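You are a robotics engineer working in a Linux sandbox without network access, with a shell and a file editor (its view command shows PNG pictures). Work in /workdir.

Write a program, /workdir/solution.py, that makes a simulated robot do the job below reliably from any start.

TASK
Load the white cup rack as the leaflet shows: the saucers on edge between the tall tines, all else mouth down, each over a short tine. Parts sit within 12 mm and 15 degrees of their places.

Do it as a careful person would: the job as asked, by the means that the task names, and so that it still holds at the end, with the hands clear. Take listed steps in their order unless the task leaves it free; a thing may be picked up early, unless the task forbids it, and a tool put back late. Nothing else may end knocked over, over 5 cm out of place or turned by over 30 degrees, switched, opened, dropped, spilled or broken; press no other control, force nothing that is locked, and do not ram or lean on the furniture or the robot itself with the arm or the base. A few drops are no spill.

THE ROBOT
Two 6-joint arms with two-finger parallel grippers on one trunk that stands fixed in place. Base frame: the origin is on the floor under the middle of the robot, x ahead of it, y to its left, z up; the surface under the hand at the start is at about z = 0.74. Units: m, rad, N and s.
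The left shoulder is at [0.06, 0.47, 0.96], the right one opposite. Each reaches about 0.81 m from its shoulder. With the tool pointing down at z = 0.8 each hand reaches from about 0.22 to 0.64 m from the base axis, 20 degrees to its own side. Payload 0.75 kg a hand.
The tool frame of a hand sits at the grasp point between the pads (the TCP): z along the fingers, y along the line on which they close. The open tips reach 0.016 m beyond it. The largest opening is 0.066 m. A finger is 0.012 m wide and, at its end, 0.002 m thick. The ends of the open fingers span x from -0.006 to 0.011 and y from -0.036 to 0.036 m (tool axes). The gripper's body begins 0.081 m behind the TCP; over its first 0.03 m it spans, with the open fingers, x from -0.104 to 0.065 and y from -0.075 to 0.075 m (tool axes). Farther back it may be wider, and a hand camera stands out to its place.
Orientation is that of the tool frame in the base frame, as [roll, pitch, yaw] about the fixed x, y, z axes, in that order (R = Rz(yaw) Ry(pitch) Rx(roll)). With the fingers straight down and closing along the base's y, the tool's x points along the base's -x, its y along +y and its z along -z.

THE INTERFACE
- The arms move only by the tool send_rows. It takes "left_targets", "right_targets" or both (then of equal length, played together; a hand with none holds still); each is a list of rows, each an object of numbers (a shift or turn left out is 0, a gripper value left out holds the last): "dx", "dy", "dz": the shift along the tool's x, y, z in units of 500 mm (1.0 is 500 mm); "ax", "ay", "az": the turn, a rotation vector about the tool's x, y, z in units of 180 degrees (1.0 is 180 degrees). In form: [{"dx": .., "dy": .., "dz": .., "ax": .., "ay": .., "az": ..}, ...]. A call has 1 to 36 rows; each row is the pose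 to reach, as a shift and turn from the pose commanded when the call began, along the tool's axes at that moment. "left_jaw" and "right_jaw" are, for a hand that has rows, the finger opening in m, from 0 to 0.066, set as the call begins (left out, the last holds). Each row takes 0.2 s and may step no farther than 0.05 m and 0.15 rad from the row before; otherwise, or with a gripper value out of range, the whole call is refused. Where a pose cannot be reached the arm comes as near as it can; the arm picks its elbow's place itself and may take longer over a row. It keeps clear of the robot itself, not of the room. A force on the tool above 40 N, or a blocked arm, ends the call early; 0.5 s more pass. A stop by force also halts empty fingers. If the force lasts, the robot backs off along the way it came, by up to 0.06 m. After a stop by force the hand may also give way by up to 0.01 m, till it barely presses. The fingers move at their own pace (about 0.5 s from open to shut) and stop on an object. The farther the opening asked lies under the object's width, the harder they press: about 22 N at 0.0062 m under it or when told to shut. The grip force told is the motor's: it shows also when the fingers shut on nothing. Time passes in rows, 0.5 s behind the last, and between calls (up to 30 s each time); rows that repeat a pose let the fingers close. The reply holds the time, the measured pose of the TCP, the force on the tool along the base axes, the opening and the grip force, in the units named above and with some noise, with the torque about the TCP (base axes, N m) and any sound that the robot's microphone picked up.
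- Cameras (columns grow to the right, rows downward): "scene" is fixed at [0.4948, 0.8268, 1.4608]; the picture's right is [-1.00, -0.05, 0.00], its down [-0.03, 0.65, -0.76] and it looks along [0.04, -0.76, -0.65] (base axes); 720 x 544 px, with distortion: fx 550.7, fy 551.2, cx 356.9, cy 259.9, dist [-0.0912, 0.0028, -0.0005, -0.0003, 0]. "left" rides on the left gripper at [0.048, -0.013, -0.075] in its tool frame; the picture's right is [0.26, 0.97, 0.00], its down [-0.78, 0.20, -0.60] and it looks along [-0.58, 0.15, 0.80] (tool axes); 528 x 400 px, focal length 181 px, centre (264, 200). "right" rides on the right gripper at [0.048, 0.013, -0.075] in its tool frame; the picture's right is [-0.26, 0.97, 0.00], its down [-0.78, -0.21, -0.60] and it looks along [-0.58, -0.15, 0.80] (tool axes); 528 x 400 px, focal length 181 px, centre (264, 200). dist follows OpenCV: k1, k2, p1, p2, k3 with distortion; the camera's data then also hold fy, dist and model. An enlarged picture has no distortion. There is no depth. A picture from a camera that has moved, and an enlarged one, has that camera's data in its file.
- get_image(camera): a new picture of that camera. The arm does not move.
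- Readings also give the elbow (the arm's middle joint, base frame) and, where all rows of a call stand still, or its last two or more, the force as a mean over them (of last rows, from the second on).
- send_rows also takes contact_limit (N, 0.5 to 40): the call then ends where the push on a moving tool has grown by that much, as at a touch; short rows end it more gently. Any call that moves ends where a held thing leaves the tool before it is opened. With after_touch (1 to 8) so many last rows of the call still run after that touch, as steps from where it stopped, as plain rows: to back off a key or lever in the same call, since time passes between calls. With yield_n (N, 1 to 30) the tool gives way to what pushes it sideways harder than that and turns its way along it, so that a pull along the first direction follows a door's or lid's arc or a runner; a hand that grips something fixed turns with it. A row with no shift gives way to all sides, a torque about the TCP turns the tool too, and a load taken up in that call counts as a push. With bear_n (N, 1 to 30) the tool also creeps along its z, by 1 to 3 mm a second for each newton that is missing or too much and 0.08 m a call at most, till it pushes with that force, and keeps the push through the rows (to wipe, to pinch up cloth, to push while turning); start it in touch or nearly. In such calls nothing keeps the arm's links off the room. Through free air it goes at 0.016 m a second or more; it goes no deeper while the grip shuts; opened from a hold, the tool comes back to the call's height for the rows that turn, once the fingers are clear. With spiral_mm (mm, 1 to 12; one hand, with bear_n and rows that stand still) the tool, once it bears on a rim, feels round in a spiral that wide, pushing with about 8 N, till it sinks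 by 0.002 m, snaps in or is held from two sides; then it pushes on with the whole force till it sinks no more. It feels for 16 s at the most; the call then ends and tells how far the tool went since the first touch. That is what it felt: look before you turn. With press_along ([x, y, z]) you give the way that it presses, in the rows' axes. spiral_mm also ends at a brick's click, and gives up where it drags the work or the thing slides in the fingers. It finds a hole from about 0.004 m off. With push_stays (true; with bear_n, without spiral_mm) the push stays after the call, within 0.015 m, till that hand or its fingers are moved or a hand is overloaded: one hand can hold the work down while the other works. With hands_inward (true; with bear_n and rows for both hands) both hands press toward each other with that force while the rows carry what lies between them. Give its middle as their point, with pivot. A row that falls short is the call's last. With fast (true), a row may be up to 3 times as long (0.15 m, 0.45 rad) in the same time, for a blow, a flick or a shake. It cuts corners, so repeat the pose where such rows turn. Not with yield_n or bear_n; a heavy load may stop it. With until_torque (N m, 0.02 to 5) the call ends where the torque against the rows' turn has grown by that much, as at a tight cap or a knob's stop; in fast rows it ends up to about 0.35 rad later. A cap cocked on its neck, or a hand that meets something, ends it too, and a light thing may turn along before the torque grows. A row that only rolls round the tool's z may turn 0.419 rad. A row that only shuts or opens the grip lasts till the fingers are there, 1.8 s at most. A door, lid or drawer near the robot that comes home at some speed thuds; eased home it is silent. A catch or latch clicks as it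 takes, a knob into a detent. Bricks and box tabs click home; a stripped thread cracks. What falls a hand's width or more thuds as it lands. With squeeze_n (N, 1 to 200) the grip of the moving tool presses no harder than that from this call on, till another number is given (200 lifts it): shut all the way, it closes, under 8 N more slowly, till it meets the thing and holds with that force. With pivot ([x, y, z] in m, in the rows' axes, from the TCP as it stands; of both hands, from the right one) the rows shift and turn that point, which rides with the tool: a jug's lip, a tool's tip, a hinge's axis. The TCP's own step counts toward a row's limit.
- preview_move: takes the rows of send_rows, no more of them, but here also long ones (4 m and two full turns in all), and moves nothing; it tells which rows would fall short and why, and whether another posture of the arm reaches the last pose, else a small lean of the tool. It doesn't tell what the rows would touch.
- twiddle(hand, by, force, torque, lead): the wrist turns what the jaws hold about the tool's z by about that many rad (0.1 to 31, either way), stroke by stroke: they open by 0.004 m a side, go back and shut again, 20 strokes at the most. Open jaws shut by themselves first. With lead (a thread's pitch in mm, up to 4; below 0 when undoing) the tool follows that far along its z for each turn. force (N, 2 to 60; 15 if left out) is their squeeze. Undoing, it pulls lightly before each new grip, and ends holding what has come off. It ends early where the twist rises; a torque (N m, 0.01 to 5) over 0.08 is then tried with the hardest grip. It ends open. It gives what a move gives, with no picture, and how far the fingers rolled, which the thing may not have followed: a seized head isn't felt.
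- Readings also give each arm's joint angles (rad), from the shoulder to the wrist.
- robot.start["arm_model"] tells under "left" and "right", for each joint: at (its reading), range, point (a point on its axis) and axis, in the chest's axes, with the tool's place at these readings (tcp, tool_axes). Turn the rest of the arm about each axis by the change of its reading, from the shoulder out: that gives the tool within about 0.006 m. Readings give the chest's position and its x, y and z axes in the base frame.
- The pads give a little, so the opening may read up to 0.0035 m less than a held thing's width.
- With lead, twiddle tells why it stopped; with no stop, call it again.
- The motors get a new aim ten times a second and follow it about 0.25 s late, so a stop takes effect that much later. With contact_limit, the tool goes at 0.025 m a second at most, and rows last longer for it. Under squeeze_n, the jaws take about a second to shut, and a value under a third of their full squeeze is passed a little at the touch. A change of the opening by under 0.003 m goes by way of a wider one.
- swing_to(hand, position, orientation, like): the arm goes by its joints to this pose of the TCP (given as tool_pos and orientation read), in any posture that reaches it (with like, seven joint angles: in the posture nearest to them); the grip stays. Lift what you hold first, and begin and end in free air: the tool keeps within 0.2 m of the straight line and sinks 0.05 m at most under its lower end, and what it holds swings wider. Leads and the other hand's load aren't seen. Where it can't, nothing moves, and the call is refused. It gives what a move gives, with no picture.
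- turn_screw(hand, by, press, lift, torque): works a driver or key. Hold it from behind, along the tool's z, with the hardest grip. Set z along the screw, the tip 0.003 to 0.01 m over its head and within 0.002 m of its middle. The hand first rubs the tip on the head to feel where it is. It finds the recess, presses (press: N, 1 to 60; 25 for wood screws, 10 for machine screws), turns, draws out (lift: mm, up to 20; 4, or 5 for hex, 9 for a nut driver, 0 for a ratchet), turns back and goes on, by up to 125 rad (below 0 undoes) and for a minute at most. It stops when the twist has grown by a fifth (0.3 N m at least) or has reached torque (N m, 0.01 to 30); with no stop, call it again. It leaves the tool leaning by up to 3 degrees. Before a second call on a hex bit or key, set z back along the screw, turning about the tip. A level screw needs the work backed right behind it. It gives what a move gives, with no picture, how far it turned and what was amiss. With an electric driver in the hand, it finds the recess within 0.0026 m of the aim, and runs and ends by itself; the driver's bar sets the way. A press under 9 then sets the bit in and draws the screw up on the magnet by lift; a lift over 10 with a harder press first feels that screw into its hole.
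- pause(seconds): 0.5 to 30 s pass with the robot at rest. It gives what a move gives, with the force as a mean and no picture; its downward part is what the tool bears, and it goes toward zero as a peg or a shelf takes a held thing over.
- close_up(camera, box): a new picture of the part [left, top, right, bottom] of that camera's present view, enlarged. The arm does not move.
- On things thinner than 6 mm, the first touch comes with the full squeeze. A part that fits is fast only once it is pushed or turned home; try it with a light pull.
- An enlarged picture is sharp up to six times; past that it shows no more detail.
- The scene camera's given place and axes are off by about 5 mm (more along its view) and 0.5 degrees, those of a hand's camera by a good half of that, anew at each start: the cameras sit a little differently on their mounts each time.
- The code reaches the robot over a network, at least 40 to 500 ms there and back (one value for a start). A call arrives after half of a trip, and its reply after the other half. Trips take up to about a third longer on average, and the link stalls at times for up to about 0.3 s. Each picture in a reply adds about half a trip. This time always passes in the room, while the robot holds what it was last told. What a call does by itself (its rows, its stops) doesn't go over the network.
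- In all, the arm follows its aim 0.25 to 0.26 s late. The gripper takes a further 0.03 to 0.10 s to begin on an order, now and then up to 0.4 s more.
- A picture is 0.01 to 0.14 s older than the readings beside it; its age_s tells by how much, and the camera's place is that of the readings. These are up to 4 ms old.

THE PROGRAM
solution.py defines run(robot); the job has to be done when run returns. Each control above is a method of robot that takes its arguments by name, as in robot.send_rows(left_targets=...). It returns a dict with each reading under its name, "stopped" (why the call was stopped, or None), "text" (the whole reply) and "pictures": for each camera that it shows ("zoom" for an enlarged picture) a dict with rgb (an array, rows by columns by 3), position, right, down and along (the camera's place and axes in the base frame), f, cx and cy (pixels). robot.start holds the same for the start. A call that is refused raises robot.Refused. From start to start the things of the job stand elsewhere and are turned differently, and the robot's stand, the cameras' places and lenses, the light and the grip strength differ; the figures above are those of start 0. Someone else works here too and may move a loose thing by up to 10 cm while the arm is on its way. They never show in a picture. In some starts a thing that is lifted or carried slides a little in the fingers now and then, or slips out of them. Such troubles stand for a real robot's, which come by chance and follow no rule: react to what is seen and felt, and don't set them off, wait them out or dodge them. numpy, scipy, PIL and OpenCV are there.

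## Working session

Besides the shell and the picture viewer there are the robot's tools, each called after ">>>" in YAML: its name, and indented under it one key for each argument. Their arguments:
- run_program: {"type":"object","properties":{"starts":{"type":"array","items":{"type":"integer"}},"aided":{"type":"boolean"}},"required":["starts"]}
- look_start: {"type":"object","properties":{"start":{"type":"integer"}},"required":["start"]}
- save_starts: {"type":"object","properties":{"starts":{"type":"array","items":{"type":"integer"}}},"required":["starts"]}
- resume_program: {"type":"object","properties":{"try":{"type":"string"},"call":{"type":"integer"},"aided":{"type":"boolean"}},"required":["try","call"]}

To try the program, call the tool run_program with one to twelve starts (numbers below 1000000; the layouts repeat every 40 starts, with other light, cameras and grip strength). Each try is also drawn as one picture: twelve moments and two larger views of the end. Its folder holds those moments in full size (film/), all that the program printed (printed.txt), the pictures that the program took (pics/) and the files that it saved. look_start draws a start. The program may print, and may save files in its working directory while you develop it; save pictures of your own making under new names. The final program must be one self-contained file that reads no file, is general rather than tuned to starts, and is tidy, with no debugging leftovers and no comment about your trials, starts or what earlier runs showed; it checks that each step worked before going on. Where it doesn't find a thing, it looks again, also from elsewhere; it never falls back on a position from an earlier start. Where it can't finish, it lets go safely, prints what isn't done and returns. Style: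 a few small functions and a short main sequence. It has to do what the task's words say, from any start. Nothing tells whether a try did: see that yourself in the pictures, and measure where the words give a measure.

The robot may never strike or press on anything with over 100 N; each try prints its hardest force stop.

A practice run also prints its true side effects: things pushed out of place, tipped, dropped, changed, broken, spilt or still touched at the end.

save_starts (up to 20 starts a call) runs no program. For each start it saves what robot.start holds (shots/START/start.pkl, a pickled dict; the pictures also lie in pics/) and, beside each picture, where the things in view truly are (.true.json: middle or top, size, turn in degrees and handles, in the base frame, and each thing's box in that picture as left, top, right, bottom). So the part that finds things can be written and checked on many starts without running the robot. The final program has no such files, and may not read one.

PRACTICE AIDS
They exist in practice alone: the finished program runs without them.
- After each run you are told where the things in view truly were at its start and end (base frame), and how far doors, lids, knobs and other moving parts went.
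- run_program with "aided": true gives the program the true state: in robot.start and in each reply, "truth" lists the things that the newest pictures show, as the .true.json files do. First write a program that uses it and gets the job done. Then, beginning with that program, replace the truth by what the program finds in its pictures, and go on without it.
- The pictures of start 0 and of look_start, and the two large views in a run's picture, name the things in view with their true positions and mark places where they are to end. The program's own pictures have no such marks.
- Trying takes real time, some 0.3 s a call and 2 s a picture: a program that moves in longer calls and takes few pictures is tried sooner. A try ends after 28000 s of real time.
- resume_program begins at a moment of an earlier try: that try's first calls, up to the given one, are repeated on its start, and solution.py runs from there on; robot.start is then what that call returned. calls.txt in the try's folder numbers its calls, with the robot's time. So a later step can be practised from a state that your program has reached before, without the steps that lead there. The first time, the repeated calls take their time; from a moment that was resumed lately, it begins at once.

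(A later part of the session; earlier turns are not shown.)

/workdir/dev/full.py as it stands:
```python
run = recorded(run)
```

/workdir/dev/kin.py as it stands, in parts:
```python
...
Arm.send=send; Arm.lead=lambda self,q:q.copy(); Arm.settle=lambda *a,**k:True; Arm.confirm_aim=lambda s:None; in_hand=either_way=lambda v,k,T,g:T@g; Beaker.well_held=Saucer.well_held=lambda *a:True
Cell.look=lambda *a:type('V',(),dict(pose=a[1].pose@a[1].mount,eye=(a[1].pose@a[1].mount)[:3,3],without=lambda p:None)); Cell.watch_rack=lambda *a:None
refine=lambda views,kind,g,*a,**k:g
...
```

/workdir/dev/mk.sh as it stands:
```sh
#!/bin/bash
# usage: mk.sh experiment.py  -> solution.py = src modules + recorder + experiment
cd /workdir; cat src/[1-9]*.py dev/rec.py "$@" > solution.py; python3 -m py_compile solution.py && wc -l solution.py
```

```bash
cd /workdir && export OMP_NUM_THREADS=1 OPENBLAS_NUM_THREADS=1 && sed -i 's/without=lambda p:None))/without=lambda p:None,shows=lambda p:True))/' dev/kin.py && (time python3 dev/kin.py 5) 2>&1 | cut -c1-150 | tail -30 && dev/mk.sh dev/full.py
```

```text
5 aucer ok 2s l30@18 e1.22 (c2.4 w22) put(c1.7 f10 t61 e0.97)
5 aucer ok 2s l30@18 e1.17 (c1.4 w22) put(c0.8 f14 t46 e0.95)
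5 aucer ok 1s l15@19 e1.14 (c0.7 w22) put(c0.4 f14 t32 e0.80)
5 aucer ok 2s l15@19 e1.03 (c0.7 w22) put(c0.4 f14 t32 e1.06)
5 o cup ok 12s l0/2@0 e1.57 (c3.9 w66) r135/-10@66 e1.22 put(c1.6 f13 t45 e0.96)
5 o cup ok 11s l0/2@0 e1.66 (c5.0 w66) r90/1@44 e1.13 l165/-9@79 e1.41 put(c0.2 f12 t15 e1.50)
5 o cup ok 10s l0/2@0 e1.97 (c4.6 w66) r90/-9@46 e1.12 l180/-9@69 e1.90 put(c0.1 f18 t0 e1.16)
5 o cup ok 9s l0/1@0 e2.07 (c6.1 w66) r89/1@44 e1.13 l165/-9@79 e1.41 put(c1.3 f9 t14 e1.62)
5 glass ok 11s r119/-12@35 e2.15 (c4.9 w66) put(c3.0 f17 t60 e1.05)
5 glass ok 12s r83/15@22 e0.89 (c5.0 w54) l59/-13@77 e1.78 r149/-13@56 e1.01 put(c1.9 f9 t30 e0.78)
5 glass ok 4s r0/0@0 e1.36 (c3.9 w66) l135/-13@66 e1.37 put(c1.7 f11 t45 e0.93)
5 glass ok 5s r29/12@29 e1.02 (c8.4 w66) l89/0@39 e1.22 r165/-12@75 e1.23 put(c0.4 f12 t15 e0.73)
5 g cup ok 9s r0/1@0 e1.74 (c2.3 w66) l149/1@64 e1.86 put(c0.3 f13 t30 e1.11)
5 g cup ok 9s r0/9@0 e1.37 (c6.5 w66) l89/0@44 e1.01 r180/-7@69 e1.34 put(c1.1 f9 t0 e0.67)
5 g cup ok 7s r0/1@0 e1.58 (c2.5 w66) l165/-8@75 e1.20 put(c0.1 f12 t15 e0.83)
5 g cup ok 10s r0/10@0 e1.98 (c8.2 w66) l90/0@44 e1.01 r180/-7@69 e1.34 put(c2.8 f6 t0 e1.11)
5 cpu 116 {'rows': 5394, 'calls': 428}

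real	1m56.919s
user	1m49.897s
sys	0m6.958s
1721 solution.py
```

>>> run_program:
  starts: [80,82,83,84,85,87,90,93,94,95]
  aided: true

```text
start 80: the program ran to its end; ended at 3807 s after 1416 calls; force stops 6, the hardest at 40 N; side effects: none; picture: runs/026_start80/film.png
truly, at the start (base frame, m): espresso saucer middle [0.62, 0.449, 0.808], turned -90.0 degrees; espresso saucer middle [0.62, 0.403, 0.808], turned -90.0 degrees; espresso saucer middle [0.62, 0.357, 0.808], turned -90.0 degrees; espresso saucer middle [0.62, 0.311, 0.808], turned -90.0 degrees; espresso cup middle [0.505, 0.43, 0.775], turned -90.0 degrees; espresso cup middle [0.505, 0.335, 0.775], turned -90.0 degrees; espresso cup middle [0.413, 0.43, 0.775], turned -90.0 degrees; espresso cup middle [0.393, 0.352, 0.775], turned 76.0 degrees; shot glass middle [0.657, -0.191, 0.778], turned 22.0 degrees; shot glass middle [0.779, -0.284, 0.76], turned 104.0 degrees; shot glass middle [0.573, -0.225, 0.778], turned -90.0 degrees; shot glass middle [0.629, -0.446, 0.77], turned 159.0 degrees; egg cup middle [0.488, -0.23, 0.77], turned -90.0 degrees; egg cup middle [0.488, -0.322, 0.77], turned -90.0 degrees; egg cup middle [0.406, -0.23, 0.77], turned -90.0 degrees; egg cup middle [0.406, -0.322, 0.77], turned -90.0 degrees
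truly, at the end (base frame, m): espresso saucer middle [0.597, 0.054, 0.818], turned -3.0 degrees; espresso saucer middle [0.598, 0.189, 0.817], turned 0.0 degrees; espresso saucer middle [0.597, 0.099, 0.817], turned -3.0 degrees; espresso saucer middle [0.598, 0.144, 0.817], turned -4.0 degrees; espresso cup middle [0.491, 0.095, 0.783], turned 172.0 degrees; espresso cup middle [0.487, 0.182, 0.783], turned 28.0 degrees; espresso cup middle [0.489, 0.181, 0.822], turned -122.0 degrees; espresso cup middle [0.423, 0.182, 0.783], turned -73.0 degrees; shot glass middle [0.555, -0.101, 0.786], turned 51.0 degrees; shot glass middle [0.622, -0.027, 0.786], turned -107.0 degrees; shot glass middle [0.556, -0.025, 0.786], turned 14.0 degrees; shot glass middle [0.621, -0.102, 0.786], turned -155.0 degrees; egg cup middle [0.489, -0.022, 0.778], turned -10.0 degrees; egg cup middle [0.489, -0.1, 0.778], turned 157.0 degrees; egg cup middle [0.424, -0.098, 0.778], turned 101.0 degrees; egg cup middle [0.421, -0.024, 0.778], turned 28.0 degrees

start 82: the program ran to its end; ended at 2225 s after 917 calls; force stops 0; side effects: none; picture: runs/026_start82/film.png
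truly, at the start (base frame, m): espresso saucer middle [0.62, 0.299, 0.808], turned -90.0 degrees; espresso saucer middle [0.62, 0.253, 0.808], turned -90.0 degrees; espresso saucer middle [0.62, 0.207, 0.808], turned -90.0 degrees; espresso saucer middle [0.62, 0.161, 0.808], turned -90.0 degrees; espresso cup middle [0.505, 0.28, 0.775], turned -90.0 degrees; espresso cup middle [0.505, 0.185, 0.775], turned -90.0 degrees; espresso cup middle [0.413, 0.28, 0.775], turned -90.0 degrees; espresso cup middle [0.413, 0.185, 0.775], turned -90.0 degrees; shot glass middle [0.781, -0.527, 0.76], turned 93.0 degrees; shot glass middle [0.624, -0.395, 0.778], turned 48.0 degrees; shot glass middle [0.436, -0.6, 0.77], turned -53.0 degrees; shot glass middle [0.586, -0.502, 0.778], turned 31.0 degrees; egg cup middle [0.488, -0.38, 0.77], turned -90.0 degrees; egg cup middle [0.478, -0.465, 0.77], turned 102.0 degrees; egg cup middle [0.424, -0.379, 0.77], turned -7.0 degrees; egg cup middle [0.406, -0.472, 0.77], turned -90.0 degrees
truly, at the end (base frame, m): espresso saucer middle [0.604, -0.086, 0.817], turned 0.0 degrees; espresso saucer middle [0.604, 0.049, 0.817], turned -4.0 degrees; espresso saucer middle [0.604, -0.041, 0.817], turned 0.0 degrees; espresso saucer middle [0.604, 0.004, 0.817], turned 0.0 degrees; espresso cup middle [0.43, -0.048, 0.783], turned 170.0 degrees; espresso cup middle [0.496, 0.042, 0.783], turned -172.0 degrees; espresso cup middle [0.428, 0.041, 0.783], turned 3.0 degrees; espresso cup middle [0.495, -0.047, 0.783], turned 138.0 degrees; shot glass middle [0.563, -0.242, 0.786], turned -10.0 degrees; shot glass middle [0.564, -0.166, 0.786], turned -12.0 degrees; shot glass middle [0.629, -0.162, 0.786], turned 133.0 degrees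; shot glass middle [0.629, -0.239, 0.786], turned 17.0 degrees; egg cup middle [0.498, -0.241, 0.778], turned 155.0 degrees; egg cup middle [0.496, -0.164, 0.778], turned -76.0 degrees; egg cup middle [0.432, -0.243, 0.778], turned -120.0 degrees; egg cup middle [0.429, -0.167, 0.778], turned 123.0 degrees

start 83: the program ran to its end; ended at 2421 s after 949 calls; force stops 0; side effects: none; picture: runs/026_start83/film.png
truly, at the start (base frame, m): espresso saucer middle [0.62, 0.349, 0.808], turned -90.0 degrees; espresso saucer middle [0.62, 0.303, 0.808], turned -90.0 degrees; espresso saucer middle [0.62, 0.257, 0.808], turned -90.0 degrees; espresso saucer middle [0.62, 0.211, 0.808], turned -90.0 degrees; espresso cup middle [0.505, 0.33, 0.775], turned -90.0 degrees; espresso cup middle [0.505, 0.235, 0.775], turned -90.0 degrees; espresso cup middle [0.413, 0.33, 0.775], turned -90.0 degrees; espresso cup middle [0.413, 0.235, 0.775], turned -90.0 degrees; shot glass middle [0.675, -0.431, 0.778], turned -1.0 degrees; shot glass middle [0.48, -0.549, 0.76], turned 16.0 degrees; shot glass middle [0.674, -0.544, 0.77], turned -20.0 degrees; shot glass middle [0.562, -0.465, 0.778], turned 93.0 degrees; egg cup middle [0.488, -0.33, 0.77], turned -90.0 degrees; egg cup middle [0.488, -0.422, 0.77], turned -90.0 degrees; egg cup middle [0.393, -0.328, 0.77], turned 110.0 degrees; egg cup middle [0.413, -0.413, 0.77], turned -139.0 degrees
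truly, at the end (base frame, m): espresso saucer middle [0.604, 0.009, 0.817], turned 1.0 degrees; espresso saucer middle [0.604, -0.036, 0.818], turned 1.0 degrees; espresso saucer middle [0.604, 0.099, 0.817], turned -4.0 degrees; espresso saucer middle [0.604, 0.053, 0.817], turned -1.0 degrees; espresso cup middle [0.495, 0.003, 0.783], turned -153.0 degrees; espresso cup middle [0.495, 0.092, 0.783], turned 1.0 degrees; espresso cup middle [0.431, 0.091, 0.783], turned 78.0 degrees; espresso cup middle [0.431, 0.006, 0.783], turned 141.0 degrees; shot glass middle [0.562, -0.193, 0.786], turned 68.0 degrees; shot glass middle [0.629, -0.116, 0.786], turned -117.0 degrees; shot glass middle [0.563, -0.114, 0.786], turned 51.0 degrees; shot glass middle [0.629, -0.192, 0.786], turned -134.0 degrees; egg cup middle [0.497, -0.191, 0.778], turned -2.0 degrees; egg cup middle [0.497, -0.116, 0.778], turned 149.0 degrees; egg cup middle [0.43, -0.193, 0.778], turned -27.0 degrees; egg cup middle [0.43, -0.116, 0.778], turned -140.0 degrees

start 84: the program ran to its end; ended at 1795 s after 803 calls; force stops 0; side effects: none; picture: runs/026_start84/film.png
truly, at the start (base frame, m): espresso saucer middle [0.52, 0.449, 0.808], turned -90.0 degrees; espresso saucer middle [0.52, 0.403, 0.808], turned -90.0 degrees; espresso saucer middle [0.52, 0.357, 0.808], turned -90.0 degrees; espresso saucer middle [0.52, 0.311, 0.808], turned -90.0 degrees; espresso cup middle [0.405, 0.43, 0.775], turned -90.0 degrees; espresso cup middle [0.405, 0.335, 0.775], turned -90.0 degrees; espresso cup middle [0.313, 0.43, 0.775], turned -90.0 degrees; espresso cup middle [0.313, 0.335, 0.775], turned -90.0 degrees; shot glass middle [0.53, -0.316, 0.778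], turned -167.0 degrees; shot glass middle [0.672, -0.205, 0.77], turned -47.0 degrees; shot glass middle [0.67, -0.377, 0.77], turned 21.0 degrees; shot glass middle [0.285, -0.421, 0.77], turned 53.0 degrees; egg cup middle [0.379, -0.238, 0.77], turned -124.0 degrees; egg cup middle [0.388, -0.322, 0.77], turned -90.0 degrees; egg cup middle [0.306, -0.23, 0.77], turned -90.0 degrees; egg cup middle [0.293, -0.317, 0.77], turned 103.0 degrees
truly, at the end (base frame, m): espresso saucer middle [0.504, 0.109, 0.817], turned -3.0 degrees; espresso saucer middle [0.504, 0.064, 0.817], turned -3.0 degrees; espresso saucer middle [0.504, 0.154, 0.817], turned -7.0 degrees; espresso saucer middle [0.504, 0.199, 0.817], turned -5.0 degrees; espresso cup middle [0.33, 0.193, 0.783], turned 116.0 degrees; espresso cup middle [0.33, 0.104, 0.783], turned 172.0 degrees; espresso cup middle [0.395, 0.192, 0.783], turned 114.0 degrees; shot glass middle [0.53, -0.015, 0.786], turned -47.0 degrees; shot glass middle [0.462, -0.092, 0.786], turned -41.0 degrees; shot glass middle [0.463, -0.016, 0.786], turned -100.0 degrees; shot glass middle [0.531, -0.092, 0.786], turned -1.0 degrees; egg cup middle [0.398, -0.09, 0.778], turned 12.0 degrees; egg cup middle [0.33, -0.092, 0.778], turned 9.0 degrees; egg cup middle [0.331, -0.015, 0.778], turned -157.0 degrees; egg cup middle [0.395, -0.016, 0.778], turned -81.0 degrees

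start 85: the program ran to its end; ended at 2227 s after 888 calls; force stops 0; side effects: none; picture: runs/026_start85/film.png
truly, at the start (base frame, m): espresso saucer middle [0.62, 0.449, 0.808], turned -90.0 degrees; espresso saucer middle [0.62, 0.403, 0.808], turned -90.0 degrees; espresso saucer middle [0.62, 0.357, 0.808], turned -90.0 degrees; espresso saucer middle [0.62, 0.311, 0.808], turned -90.0 degrees; espresso cup middle [0.505, 0.43, 0.775], turned -90.0 degrees; espresso cup middle [0.505, 0.335, 0.775], turned -90.0 degrees; espresso cup middle [0.413, 0.43, 0.775], turned -90.0 degrees; espresso cup middle [0.418, 0.342, 0.775], turned -37.0 degrees; shot glass middle [0.691, -0.288, 0.778], turned 160.0 degrees; shot glass middle [0.347, -0.446, 0.76], turned 165.0 degrees; shot glass middle [0.555, -0.381, 0.778], turned -160.0 degrees; shot glass middle [0.716, -0.458, 0.76], turned 18.0 degrees; egg cup middle [0.502, -0.234, 0.77], turned -38.0 degrees; egg cup middle [0.495, -0.311, 0.77], turned 100.0 degrees; egg cup middle [0.407, -0.214, 0.77], turned -130.0 degrees; egg cup middle [0.406, -0.322, 0.77], turned -90.0 degrees
truly, at the end (base frame, m): espresso saucer middle [0.604, 0.064, 0.817], turned -3.0 degrees; espresso saucer middle [0.604, 0.199, 0.817], turned -10.0 degrees; espresso saucer middle [0.604, 0.154, 0.817], turned -3.0 degrees; espresso saucer middle [0.604, 0.109, 0.817], turned -2.0 degrees; espresso cup middle [0.498, 0.191, 0.783], turned 57.0 degrees; espresso cup middle [0.497, 0.103, 0.783], turned -169.0 degrees; espresso cup middle [0.43, 0.192, 0.783], turned 94.0 degrees; espresso cup middle [0.431, 0.104, 0.783], turned 1.0 degrees; shot glass middle [0.564, -0.092, 0.786], turned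 129.0 degrees; shot glass middle [0.631, -0.092, 0.786], turned 127.0 degrees; shot glass middle [0.564, -0.015, 0.786], turned 81.0 degrees; shot glass middle [0.632, -0.013, 0.786], turned 35.0 degrees; egg cup middle [0.497, -0.092, 0.778], turned 16.0 degrees; egg cup middle [0.497, -0.016, 0.778], turned 165.0 degrees; egg cup middle [0.433, -0.09, 0.778], turned 143.0 degrees; egg cup middle [0.43, -0.013, 0.778], turned 30.0 degrees

start 87: the program ran to its end; ended at 2111 s after 842 calls; force stops 0; side effects: none; picture: runs/026_start87/film.png
truly, at the start (base frame, m): espresso saucer middle [0.52, 0.349, 0.808], turned -90.0 degrees; espresso saucer middle [0.52, 0.303, 0.808], turned -90.0 degrees; espresso saucer middle [0.52, 0.257, 0.808], turned -90.0 degrees; espresso saucer middle [0.52, 0.211, 0.808], turned -90.0 degrees; espresso cup middle [0.405, 0.33, 0.775], turned -90.0 degrees; espresso cup middle [0.405, 0.235, 0.775], turned -90.0 degrees; espresso cup middle [0.313, 0.33, 0.775], turned -90.0 degrees; espresso cup middle [0.329, 0.232, 0.775], turned -109.0 degrees; shot glass middle [0.503, -0.302, 0.778], turned -48.0 degrees; shot glass middle [0.716, -0.429, 0.77], turned -167.0 degrees; shot glass middle [0.453, -0.534, 0.76], turned -23.0 degrees; shot glass middle [0.296, -0.53, 0.77], turned -70.0 degrees; egg cup middle [0.388, -0.33, 0.77], turned -90.0 degrees; egg cup middle [0.396, -0.439, 0.77], turned -91.0 degrees; egg cup middle [0.306, -0.33, 0.77], turned -90.0 degrees; egg cup middle [0.306, -0.422, 0.77], turned -90.0 degrees
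truly, at the end (base frame, m): espresso saucer middle [0.504, 0.099, 0.817], turned -3.0 degrees; espresso saucer middle [0.504, 0.054, 0.818], turned 0.0 degrees; espresso saucer middle [0.504, 0.008, 0.817], turned -1.0 degrees; espresso saucer middle [0.504, -0.036, 0.818], turned -179.0 degrees; espresso cup middle [0.331, 0.096, 0.783], turned -22.0 degrees; espresso cup middle [0.397, 0.003, 0.783], turned -1.0 degrees; espresso cup middle [0.33, 0.004, 0.783], turned 148.0 degrees; espresso cup middle [0.395, 0.09, 0.783], turned -155.0 degrees; shot glass middle [0.464, -0.115, 0.786], turned 117.0 degrees; shot glass middle [0.463, -0.192, 0.786], turned 50.0 degrees; shot glass middle [0.53, -0.114, 0.786], turned -88.0 degrees; shot glass middle [0.529, -0.192, 0.786], turned 65.0 degrees; egg cup middle [0.331, -0.116, 0.778], turned 148.0 degrees; egg cup middle [0.396, -0.115, 0.778], turned -29.0 degrees; egg cup middle [0.328, -0.191, 0.778], turned -7.0 degrees; egg cup middle [0.395, -0.193, 0.778], turned -151.0 degrees

start 90: the program ran to its end; ended at 2632 s after 1059 calls; force stops 0; side effects: none; picture: runs/026_start90/film.png
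truly, at the start (base frame, m): espresso saucer middle [0.62, 0.399, 0.808], turned -90.0 degrees; espresso saucer middle [0.62, 0.353, 0.808], turned -90.0 degrees; espresso saucer middle [0.62, 0.307, 0.808], turned -90.0 degrees; espresso saucer middle [0.62, 0.261, 0.808], turned -90.0 degrees; espresso cup middle [0.505, 0.38, 0.775], turned -90.0 degrees; espresso cup middle [0.505, 0.285, 0.775], turned -90.0 degrees; espresso cup middle [0.419, 0.397, 0.775], turned 5.0 degrees; espresso cup middle [0.413, 0.285, 0.775], turned -90.0 degrees; shot glass middle [0.694, -0.34, 0.778], turned 37.0 degrees; shot glass middle [0.663, -0.476, 0.77], turned -34.0 degrees; shot glass middle [0.777, -0.292, 0.77], turned 177.0 degrees; shot glass middle [0.628, -0.246, 0.778], turned -33.0 degrees; egg cup middle [0.505, -0.261, 0.77], turned 134.0 degrees; egg cup middle [0.488, -0.372, 0.77], turned -90.0 degrees; egg cup middle [0.422, -0.26, 0.77], turned 83.0 degrees; egg cup middle [0.406, -0.372, 0.77], turned -90.0 degrees
truly, at the end (base frame, m): espresso saucer middle [0.604, 0.059, 0.817], turned -1.0 degrees; espresso saucer middle [0.604, 0.014, 0.817], turned 179.0 degrees; espresso saucer middle [0.604, 0.149, 0.817], turned -17.0 degrees; espresso saucer middle [0.604, 0.104, 0.817], turned -2.0 degrees; espresso cup middle [0.429, 0.142, 0.783], turned -95.0 degrees; espresso cup middle [0.497, 0.054, 0.783], turned -142.0 degrees; espresso cup middle [0.429, 0.053, 0.783], turned 56.0 degrees; espresso cup middle [0.497, 0.142, 0.783], turned -108.0 degrees; shot glass middle [0.564, -0.065, 0.786], turned 30.0 degrees; shot glass middle [0.629, -0.141, 0.786], turned 178.0 degrees; shot glass middle [0.63, -0.065, 0.786], turned 152.0 degrees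; shot glass middle [0.564, -0.142, 0.786], turned 70.0 degrees; egg cup middle [0.431, -0.067, 0.778], turned -91.0 degrees; egg cup middle [0.496, -0.144, 0.778], turned 36.0 degrees; egg cup middle [0.429, -0.14, 0.778], turned 159.0 degrees; egg cup middle [0.498, -0.065, 0.778], turned -40.0 degrees

start 93: the program ran to its end; ended at 1943 s after 843 calls; force stops 0; side effects: none; picture: runs/026_start93/film.png
truly, at the start (base frame, m): espresso saucer middle [0.57, 0.349, 0.808], turned -90.0 degrees; espresso saucer middle [0.57, 0.303, 0.808], turned -90.0 degrees; espresso saucer middle [0.57, 0.257, 0.808], turned -90.0 degrees; espresso saucer middle [0.57, 0.211, 0.808], turned -90.0 degrees; espresso cup middle [0.443, 0.317, 0.775], turned 135.0 degrees; espresso cup middle [0.455, 0.235, 0.775], turned -90.0 degrees; espresso cup middle [0.355, 0.321, 0.775], turned 106.0 degrees; espresso cup middle [0.363, 0.235, 0.775], turned -90.0 degrees; shot glass middle [0.725, -0.387, 0.759], turned -95.0 degrees; shot glass middle [0.526, -0.389, 0.778], turned 86.0 degrees; shot glass middle [0.72, -0.511, 0.76], turned 55.0 degrees; shot glass middle [0.537, -0.326, 0.778], turned -5.0 degrees; egg cup middle [0.438, -0.33, 0.77], turned -90.0 degrees; egg cup middle [0.438, -0.422, 0.77], turned -90.0 degrees; egg cup middle [0.356, -0.33, 0.77], turned -90.0 degrees; egg cup middle [0.341, -0.439, 0.77], turned 57.0 degrees
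truly, at the end (base frame, m): espresso saucer middle [0.554, 0.009, 0.817], turned -3.0 degrees; espresso saucer middle [0.554, -0.036, 0.817], turned 0.0 degrees; espresso saucer middle [0.554, 0.099, 0.817], turned -1.0 degrees; espresso saucer middle [0.554, 0.054, 0.817], turned -2.0 degrees; espresso cup middle [0.383, 0.092, 0.783], turned -93.0 degrees; espresso cup middle [0.446, 0.006, 0.783], turned -174.0 degrees; espresso cup middle [0.38, 0.004, 0.783], turned -43.0 degrees; espresso cup middle [0.447, 0.092, 0.783], turned 168.0 degrees; shot glass middle [0.581, -0.191, 0.786], turned 112.0 degrees; shot glass middle [0.513, -0.116, 0.786], turned 31.0 degrees; shot glass middle [0.578, -0.115, 0.786], turned -10.0 degrees; shot glass middle [0.513, -0.191, 0.786], turned 57.0 degrees; egg cup middle [0.446, -0.192, 0.778], turned 141.0 degrees; egg cup middle [0.447, -0.117, 0.778], turned -22.0 degrees; egg cup middle [0.379, -0.191, 0.778], turned 89.0 degrees; egg cup middle [0.379, -0.114, 0.778], turned -31.0 degrees

start 94: the program ran to its end; ended at 2220 s after 952 calls; force stops 0; side effects: none; picture: runs/026_start94/film.png
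truly, at the start (base frame, m): espresso saucer middle [0.62, 0.299, 0.808], turned -90.0 degrees; espresso saucer middle [0.62, 0.253, 0.808], turned -90.0 degrees; espresso saucer middle [0.62, 0.207, 0.808], turned -90.0 degrees; espresso saucer middle [0.62, 0.161, 0.808], turned -90.0 degrees; espresso cup middle [0.505, 0.28, 0.775], turned -90.0 degrees; espresso cup middle [0.505, 0.185, 0.775], turned -90.0 degrees; espresso cup middle [0.413, 0.28, 0.775], turned -90.0 degrees; espresso cup middle [0.413, 0.185, 0.775], turned -90.0 degrees; shot glass middle [0.635, -0.339, 0.778], turned -81.0 degrees; shot glass middle [0.469, -0.53, 0.778], turned -179.0 degrees; shot glass middle [0.673, -0.605, 0.76], turned -132.0 degrees; shot glass middle [0.635, -0.414, 0.778], turned 73.0 degrees; egg cup middle [0.488, -0.38, 0.77], turned -90.0 degrees; egg cup middle [0.502, -0.457, 0.77], turned -66.0 degrees; egg cup middle [0.406, -0.38, 0.77], turned -90.0 degrees; egg cup middle [0.406, -0.472, 0.77], turned -90.0 degrees
truly, at the end (base frame, m): espresso saucer middle [0.604, -0.041, 0.817], turned 0.0 degrees; espresso saucer middle [0.604, -0.001, 0.817], turned 178.0 degrees; espresso saucer middle [0.604, -0.086, 0.817], turned 0.0 degrees; espresso saucer middle [0.604, 0.049, 0.817], turned -4.0 degrees; espresso cup middle [0.432, -0.046, 0.783], turned 166.0 degrees; espresso cup middle [0.497, 0.04, 0.783], turned -135.0 degrees; espresso cup middle [0.432, 0.04, 0.783], turned -166.0 degrees; espresso cup middle [0.497, -0.046, 0.783], turned 172.0 degrees; shot glass middle [0.565, -0.241, 0.786], turned 154.0 degrees; shot glass middle [0.563, -0.166, 0.786], turned -154.0 degrees; shot glass middle [0.629, -0.164, 0.786], turned 44.0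 degrees; shot glass middle [0.629, -0.241, 0.786], turned -174.0 degrees; egg cup middle [0.431, -0.243, 0.778], turned -76.0 degrees; egg cup middle [0.431, -0.163, 0.778], turned 43.0 degrees; egg cup middle [0.498, -0.24, 0.778], turned 167.0 degrees; egg cup middle [0.497, -0.165, 0.778], turned 112.0 degrees

start 95: the program ran to its end; ended at 2174 s after 869 calls; force stops 0; side effects: none; picture: runs/026_start95/film.png
truly, at the start (base frame, m): espresso saucer middle [0.62, 0.349, 0.808], turned -90.0 degrees; espresso saucer middle [0.62, 0.303, 0.808], turned -90.0 degrees; espresso saucer middle [0.62, 0.257, 0.808], turned -90.0 degrees; espresso saucer middle [0.62, 0.211, 0.808], turned -90.0 degrees; espresso cup middle [0.505, 0.33, 0.775], turned -90.0 degrees; espresso cup middle [0.505, 0.235, 0.775], turned -90.0 degrees; espresso cup middle [0.413, 0.33, 0.775], turned -90.0 degrees; espresso cup middle [0.413, 0.235, 0.775], turned -90.0 degrees; shot glass middle [0.776, -0.306, 0.76], turned -62.0 degrees; shot glass middle [0.755, -0.489, 0.77], turned -110.0 degrees; shot glass middle [0.653, -0.436, 0.778], turned -12.0 degrees; shot glass middle [0.449, -0.532, 0.77], turned 105.0 degrees; egg cup middle [0.488, -0.33, 0.77], turned -90.0 degrees; egg cup middle [0.488, -0.422, 0.77], turned -90.0 degrees; egg cup middle [0.406, -0.33, 0.77], turned -90.0 degrees; egg cup middle [0.406, -0.422, 0.77], turned -90.0 degrees
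truly, at the end (base frame, m): espresso saucer middle [0.604, 0.009, 0.817], turned 179.0 degrees; espresso saucer middle [0.604, -0.036, 0.817], turned 1.0 degrees; espresso saucer middle [0.604, 0.099, 0.817], turned -5.0 degrees; espresso saucer middle [0.604, 0.054, 0.817], turned -3.0 degrees; espresso cup middle [0.497, 0.003, 0.783], turned -161.0 degrees; espresso cup middle [0.431, 0.095, 0.783], turned -73.0 degrees; espresso cup middle [0.497, 0.091, 0.783], turned -68.0 degrees; espresso cup middle [0.429, 0.007, 0.783], turned 158.0 degrees; shot glass middle [0.628, -0.114, 0.786], turned 102.0 degrees; shot glass middle [0.566, -0.192, 0.786], turned 175.0 degrees; shot glass middle [0.565, -0.113, 0.786], turned 47.0 degrees; shot glass middle [0.631, -0.19, 0.786], turned -146.0 degrees; egg cup middle [0.431, -0.115, 0.778], turned 104.0 degrees; egg cup middle [0.431, -0.192, 0.778], turned -19.0 degrees; egg cup middle [0.498, -0.192, 0.778], turned -32.0 degrees; egg cup middle [0.497, -0.115, 0.778], turned -59.0 degrees
```

```bash
cd /workdir && cat runs/026_start80/printed.txt | head; grep -n "==== load espresso cup" runs/026_start80/out.txt | head -20; head -5 runs/026_start80/out.txt | cut -c1-200; awk '/==== load espresso cup/{c++} c>=1 && c<=4' runs/026_start80/out.txt | cut -c1-210 | head -120
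```

```text
59: 245 ==== load espresso cup [-33.   53.5  35. ] t 616
73: 282 ==== load espresso cup [-33.  141.5  35. ] t 714
90: 332 ==== load espresso cup [-99.   53.5  35. ] t 851
107: 387 ==== load espresso cup [-99.  141.5  35. ] t 984
369:1130 ==== load espresso cup [-33.  141.5  35. ] t 2935
403:1219 ==== load espresso cup [-99.   53.5  35. ] t 3209
423:1292 ==== load espresso cup [-99.  141.5  35. ] t 3390
  58 rack [531.7  43.2 747.7] leaflet [251.2 -43.4  -8. ] t 152
  62 scan aucer [ 90. 262.  59.] 0.41 t89; aucer [ 90. 354.  57.] 0.51 t88; aucer [ 90. 308.  58.] 0.48 t90; aucer [ 90. 401.  57.] 0.46 t89;
  66 scan o cup [-25. 381.  26.] 0.45 t0; o cup [-138.  302.   21.] 0.49 t2; o cup [-118.  381.   26.] 0.41 t2; o cup [-25. 286.  27.] 0.48 t1;
  79 scan glass [  99. -497.   22.] 0.69 t0; glass [ 250. -335.   10.] 0.68 t85; glass [  44. -276.   30.] 0.57 t0; glass [ 127. -242.   29.] 0.50 t0;
  79 explored [4, 4, 4, 4] t 227
 245 ==== load espresso cup [-33.   53.5  35. ] t 616
 250 scan o cup [-138.  302.   21.] 0.49 t2; o cup [-23. 285.  32.] 0.54 t0; o cup [-117.  381.   28.] 0.56 t0; o cup [-24. 382.  27.] 0.54 t3;
 253   refined [ 0.1  0.2  0.  -0.   0.  -3.2] fit 0.57 true-est [-0.7 -2.4 -0.1] tilt true 0 est 3 yaw -90
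 254   before closing left true-est [-1.  -2.3 -0. ](tool) tilt true 0 est 3 yaw -90
 255   closed left w 51.0 phi 0 h 1 off 0.8 tool tilt 3 true-est [-1.1 -0.9 -0. ](tool) tilt true 1 est 3 yaw -89
 256  handover
 260   check left w 50.5 moved [-0.2  0.5  2.8  5.1 -1.7 -3.7] phi 6 h 4 off 1.0 fit 0.53 true-est [ 1.2  1.  -0.6](tool) tilt true 71 est 74 yaw -18
 263   before closing right true-est [1.4 0.3 0.7](tool) tilt true 71 est 74 yaw -18
 264   closed right w 50.5 phi 135 h -11 off 0.6 tool tilt 61 true-est [ 0.3 -0.4  0.4](tool) tilt true 71 est 74 yaw -17
 267  put
 271   check right w 50.5 moved [-1.4  1.2  0.1 -0.3  2.7 -0. ] phi 132 h -10 off 2.0 fit 0.59 true-est [-1.3 -0.2  0.5](tool) tilt true 176 est 177 yaw 172
 274     approach missed [ 0.1  0.5 -7.2] [ 0.1  0.5 -7.2 -0.5  0.6 -0.1] force [20.3, 27.6, -6.1] q2 0.90
 278   letting go true-est [0.7 0.1 0.2] tilt true 179 est 180 yaw 172
 282   verified o cup [  0.    0.4  -1.7   0.5  -0.8 -14.1] fit 0.63 true-est [0.  1.1 1.7] tilt true 180 est 179 yaw 172
 282 ==== load espresso cup [-33.  141.5  35. ] t 714
 287 scan o cup [-117.  381.   28.] 0.56 t0; o cup [-24. 286.  28.] 0.51 t3; o cup [-136.  303.   30.] 0.47 t2;
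 290   refined [-1.1 -0.4  0.   0.   0.  -7.8] fit 0.56 true-est [ 0.1 -0.3 -1. ] tilt true 0 est 3 yaw -90
 291   before closing left true-est [-0.2 -0.3  1. ](tool) tilt true 0 est 3 yaw -90
 292   closed left w 50.1 phi 0 h 1 off 1.1 tool tilt 2 true-est [-0.7 -1.9  1.1](tool) tilt true 1 est 3 yaw -91
 293  handover
 297   check left w 50.2 moved [-1.  -0.4  3.4 -0.2  2.1 -3.5] phi 2 h 4 off 1.7 fit 0.40 true-est [ 1.4  0.2 -0.1](tool) tilt true 44 est 45 yaw -68
 301   before closing right true-est [ 0.8  1.5 -0. ](tool) tilt true 44 est 45 yaw -68
 302   closed right w 50.7 phi 89 h -12 off 0.4 tool tilt 45 true-est [0.8 0.3 0.3](tool) tilt true 44 est 45 yaw -68
 305  handover
 309   check right w 50.8 moved [ 2.1  1.  -1.2 -0.6 -1.2 -0.8] phi 88 h -11 off 0.5 fit 0.56 true-est [1.3 0.6 0.1](tool) tilt true 110 est 109 yaw -104
 313   before closing left true-est [ 1.3  0.3 -1.9](tool) tilt true 110 est 109 yaw -104
 314   closed left w 51.4 phi 180 h -9 off 0.7 tool tilt 71 true-est [ 1.  -0.4 -0.8](tool) tilt true 110 est 109 yaw -104
 317  put
 321   check left w 51.4 moved [ 0.2  1.5  0.5 -1.9 -2.1  3.8] phi 177 h -10 off 1.7 fit 0.60 true-est [ 0.4 -1.1 -2.3](tool) tilt true 179 est 177 yaw 19
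 328   letting go true-est [-0.4  0.2  2.5] tilt true 178 est 179 yaw 22
 332   verified o cup [ 0.1  1.9 -2.3  1.1 -1.4 -8.7] fit 0.52 true-est [-2.1 -1.3  2.3] tilt true 180 est 178 yaw 22
 332 ==== load espresso cup [-99.   53.5  35. ] t 851
 337 scan o cup [-136.  303.   27.] 0.54 t0; o cup [-115.  381.   27.] 0.46 t2;
 340   refined [-0.7  0.2  0.   0.  -0.   0.2] fit 0.53 true-est [-1.1 -1.2 -0. ] tilt true 0 est 2 yaw -90
 341   before closing left true-est [ 1.6 -0.5  0. ](tool) tilt true 0 est 2 yaw -90
 342   closed left w 51.8 phi 0 h 1 off 0.1 tool tilt 2 true-est [ 1.6 -1.6  0. ](tool) tilt true 0 est 2 yaw -90
 343  handover
 347   check left w 51.8 moved [ 0.8 -1.1  2.2 -2.9  2.3 -1.4] phi 4 h 3 off 0.3 fit 0.48 true-est [ 1.2 -0.8  0.1](tool) tilt true 18 est 16 yaw -121
 351   before closing right true-est [-0.  -1.3 -0.4](tool) tilt true 18 est 16 yaw -121
 352   closed right w 52.4 phi 90 h 3 off 1.0 tool tilt 76 true-est [-0.  -0.6 -0.4](tool) tilt true 18 est 16 yaw -121
 355  handover
 359   check right w 52.4 moved [-3.   0.7 -0.8 -1.7 -1.8  0.5] phi 92 h 6 off 2.7 fit 0.53 true-est [-0.2  0.   0.6](tool) tilt true 161 est 161 yaw -56
 367   before closing left true-est [0.7 0.9 0.7](tool) tilt true 161 est 161 yaw -56
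 368   closed left w 51.6 phi 179 h -7 off 1.3 tool tilt 18 true-est [ 0.7 -0.8  0.8](tool) tilt true 160 est 162 yaw -55
 371  put
 375   check left w 51.6 moved [ 2.5 -0.3  2.8  1.  -0.3 -0.4] phi 178 h -9 off 0.4 fit 0.55 true-est [ 0.2 -1.  -1.4](tool) tilt true 179 est 179 yaw -74
 383   letting go true-est [-0.1 -0.2  1.9] tilt true 180 est 180 yaw -75
 387   verified o cup [ 0.5 -0.1 -2.5 -1.1  1.7  4.2] fit 0.56 true-est [-0.6 -0.4  2.5] tilt true 180 est 178 yaw -75
 387 ==== load espresso cup [-99.  141.5  35. ] t 984
 392 scan o cup [-136.  303.   28.] 0.51 t3;
 395   refined [-1.7 -0.3  0.   0.   0.  -1.1] fit 0.56 true-est [ 0.2 -0.8 -0.7] tilt true 0 est 3 yaw 76
 396   before closing left true-est [-0.4 -0.7  0.8](tool) tilt true 0 est 3 yaw 76
 397   closed left w 51.6 phi 0 h 2 off 0.4 tool tilt 3 true-est [-0.8 -0.4  0.8](tool) tilt true 0 est 3 yaw 77
 398  handover
 402   check left w 51.6 moved [-1.9 -0.6  2.8 -2.4  2.1  2.2] phi 3 h 5 off 0.8 fit 0.46 true-est [ 0.8 -0.9 -0.1](tool) tilt true 45 est 42 yaw 100
 405   before closing right true-est [0.3 1.3 0.3](tool) tilt true 45 est 42 yaw 100
 406   closed right w 51.1 phi 90 h 2 off 0.9 tool tilt 47 true-est [-0.5  0.8 -0.6](tool) tilt true 45 est 42 yaw 100
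 409  handover
 413   check right w 51.1 moved [-0.9  1.6 -0.4  3.9  0.6 -1.2] phi 90 h 2 off 1.6 fit 0.56 true-est [ 1.2  1.  -0.2](tool) tilt true 91 est 89 yaw 93
 416   before closing left true-est [ 0.5  0.3 -1.3](tool) tilt true 91 est 90 yaw 93
 417   closed left w 49.7 phi 165 h -10 off 1.1 tool tilt 81 true-est [-0.2  0.9 -2.4](tool) tilt true 91 est 90 yaw 93
 420  put
 424   check left w 49.7 moved [ 0.6  0.7 -2.4 -0.2 -1.6  1.2] phi 167 h -9 off 3.0 fit 0.48 true-est [ 0.6 -1.  -2.1](tool) tilt true 179 est 178 yaw -73
 437   letting go true-est [ 0.6 -0.6  0.9] tilt true 178 est 180 yaw -72
 441   verified o cup [ 1.3 -0.7 -3.8 -1.3  1.1  5. ] fit 0.51 true-est [-1.3 -1.8  3.8] tilt true 180 est 178 yaw -72
 441 ==== load shot glass [ 99. -65.  38.] t 1116
 446 scan glass [  99. -497.   22.] 0.69 t0; glass [  44. -276.   30.] 0.57 t0; glass [ 127. -242.   29.] 0.50 t0; glass [ 250. -334.    9.] 0.79 t85;
 449   refined [-2.1 -0.5  0.  -0.  -0.  -0.5] fit 0.83 true-est [0.7 0.5 2.7] tilt true 85 est 85 yaw 104
 451   before closing right true-est [ 2.4 -0.6 -1.4](tool) tilt true 85 est 85 yaw 104
 452   closed right w 35.9 phi 129 h -18 off 3.7 tool tilt 45 true-est [ 3.1  0.3 -1. ](tool) tilt true 85 est 85 yaw 101
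 453  put
 457   check right w 35.8 moved [ 0.8 -0.1  1.8  1.   0.5 -0.1] phi 129 h -19 off 5.1 fit 0.62 true-est [-0.3  0.6 -1.7](tool) tilt true 179 est 179 yaw -116
 464     approach missed [-1.8  0.9 -8.8] [ 0.6  0.4 -5.5  0.3 -0.   0. ] force [-4.5, -5.2, -7.6] q2 0.83
 470   letting go true-est [-0.8  0.8  1.8] tilt true 179 est 180 yaw -115
 474   verified glass [-0.4  0.6 -0.9 -0.   1.5  3.3] fit 0.61 true-est [-0.6  0.4  0.9] tilt true 180 est 179 yaw -115
 474 ==== load shot glass [  99. -142.   38.] t 1209
 479 scan glass [  44. -276.   30.] 0.57 t0; glass [ 127. -242.   29.] 0.50 t0; glass [  99. -496.   22.] 0.71 t0;
 482   refined [ 0.3  0.3  0.   0.   0.  -5.2] fit 0.80 true-est [-0.   0.   0.3] tilt true 0 est 0 yaw 159
 483   before closing right true-est [ 0.   0.  -0.3](tool) tilt true 0 est 0 yaw 159
 484   closed right w 41.5 phi 0 h 11 off 0.4 tool tilt 1 true-est [ 1.  -0.8 -0.3](tool) tilt true 0 est 1 yaw 159
 485  handover
 489   check right w 41.5 moved [-0.4 -2.7  0.6  0.1  0.4  0.9] phi 0 h 11 off 1.0 fit 0.52 true-est [0.7 1.4 1.5](tool) tilt true 89 est 90 yaw 179
 492   before closing left true-est [-0.7 -1.2 -2.1](tool) tilt true 89 est 89 yaw 179
 493   closed left w 38.3 phi 180 h -13 off 1.3 tool tilt 90 true-est [-1.5 -0.2 -2.2](tool) tilt true 88 est 90 yaw 177
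 496  handover
 500   check left w 38.3 moved [-2.3  1.2 -0.6  2.   1.9 -0.7] phi 177 h -12 off 1.7 fit 0.61 true-est [ 1.5 -0.2 -1.4](tool) tilt true 90 est 91 yaw 179
 504   before closing right true-est [-1.3  1.   0.3](tool) tilt true 90 est 91 yaw 179
 505   closed right w 40.7 phi 91 h 1 off 1.5 tool tilt 59 true-est [-0.9 -1.  -0.9](tool) tilt true 88 est 91 yaw 179
 508  handover
 512   check right w 40.7 moved [-0.8  4.8 -3.1  0.8 -4.3 -2.5] phi 95 h 2 off 4.1 fit 0.55 true-est [-0.4 -2.1  1.1](tool) tilt true 40 est 41 yaw -158
 516   before closing left true-est [ 2.5  0.6 -1. ](tool) tilt true 39 est 41 yaw -158
 517   closed left w 40.6 phi 0 h 10 off 1.1 tool tilt 41 true-est [3.1 0.5 0.3](tool) tilt true 40 est 41 yaw -158
 521  handover
 525   check left w 40.0 moved [ 2.1  2.5  1.  -1.8  1.4  1.1] phi 2 h 11 off 0.8 fit 0.52 true-est [ 1.7  0.2 -1.3](tool) tilt true 68 est 68 yaw -117
 528   before closing right true-est [-0.3  2.   0.8](tool) tilt true 67 est 68 yaw -116
 529   closed right w 36.6 phi 150 h -14 off 0.8 tool tilt 82 true-est [-0.6  0.9  0.9](tool) tilt true 67 est 68 yaw -117
 532  put
 537   check right w 36.6 moved [-0.9  1.3  1.2 -2.   2.2 -1.7] phi 152 h -14 off 0.5 fit 0.48 true-est [-0.1 -1.  -0.7](tool) tilt true 177 est 176 yaw -110
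 537  put
 539 the right arm did not finish a move: stopped in row 26 (right hand): the force on the tool passed its limit at 40 N (the readings are from after the stop); the commanded pose is now the measured one
 544  put
 545 the right arm did not finish a move: stopped in row 10 (right hand): the force on the tool passed its limit at 40 N (the readings are from after the stop); the commanded pose is now the measured one
 550  put
 551 the right arm did not finish a move: stopped in row 8 (right hand): the force on the tool passed its limit at 40 N (the readings are from after the stop); the commanded pose is now the measured one
 556  put
 557 the right arm did not finish a move: stopped in row 11 (right hand): the force on the tool passed its limit at 40 N (the readings are from after the stop); the commanded pose is now the measured one
 562  put
 563 the right arm did not finish a move: stopped in row 4 (right hand): the force on the tool passed its limit at 40 N (the readings are from after the stop); the commanded pose is now the measured one
 568  put
 572   check right w 36.5 moved [ 4.9 -0.3 -7.5  1.6 -0.   0.4] phi 151 h -11 off 1.4 fit 0.52 true-est [ 0.2 -1.2  0.4](tool) tilt true 177 est 178 yaw -155
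 575   made way
 580    rack view 2 False [0. 0. 0. 0. 0. 0.]
 582    rack view 3 True [0. 0. 0. 0. 0. 0.]
 582   letting go true-est [ 1.   1.2 -0.8] tilt true 179 est 180 yaw -155
 586   verified glass [-0.8 -1.5 -1.1  0.1  0.4 -7.5] fit 0.57 true-est [0.8 1.5 1.1] tilt true 180 est 180 yaw -155
 586 ==== load shot glass [ 33. -65.  38.] t 1506
 591 scan glass [  44. -276.   30.] 0.57 t0; glass [ 127. -242.   29.] 0.50 t0;
 594   refined [-0.3  0.7  0.   0.   0.  -2.3] fit 0.64 true-est [-0.3  0.3  0.5] tilt true 0 est 0 yaw -90
 595   before closing right true-est [ 0.2  0.4 -0.5](tool) tilt true 0 est 0 yaw -90
 596   closed right w 37.9 phi 0 h -1 off 0.6 tool tilt 0 true-est [ 0.5  0.1 -0.5](tool) tilt true 0 est 0 yaw -90
```

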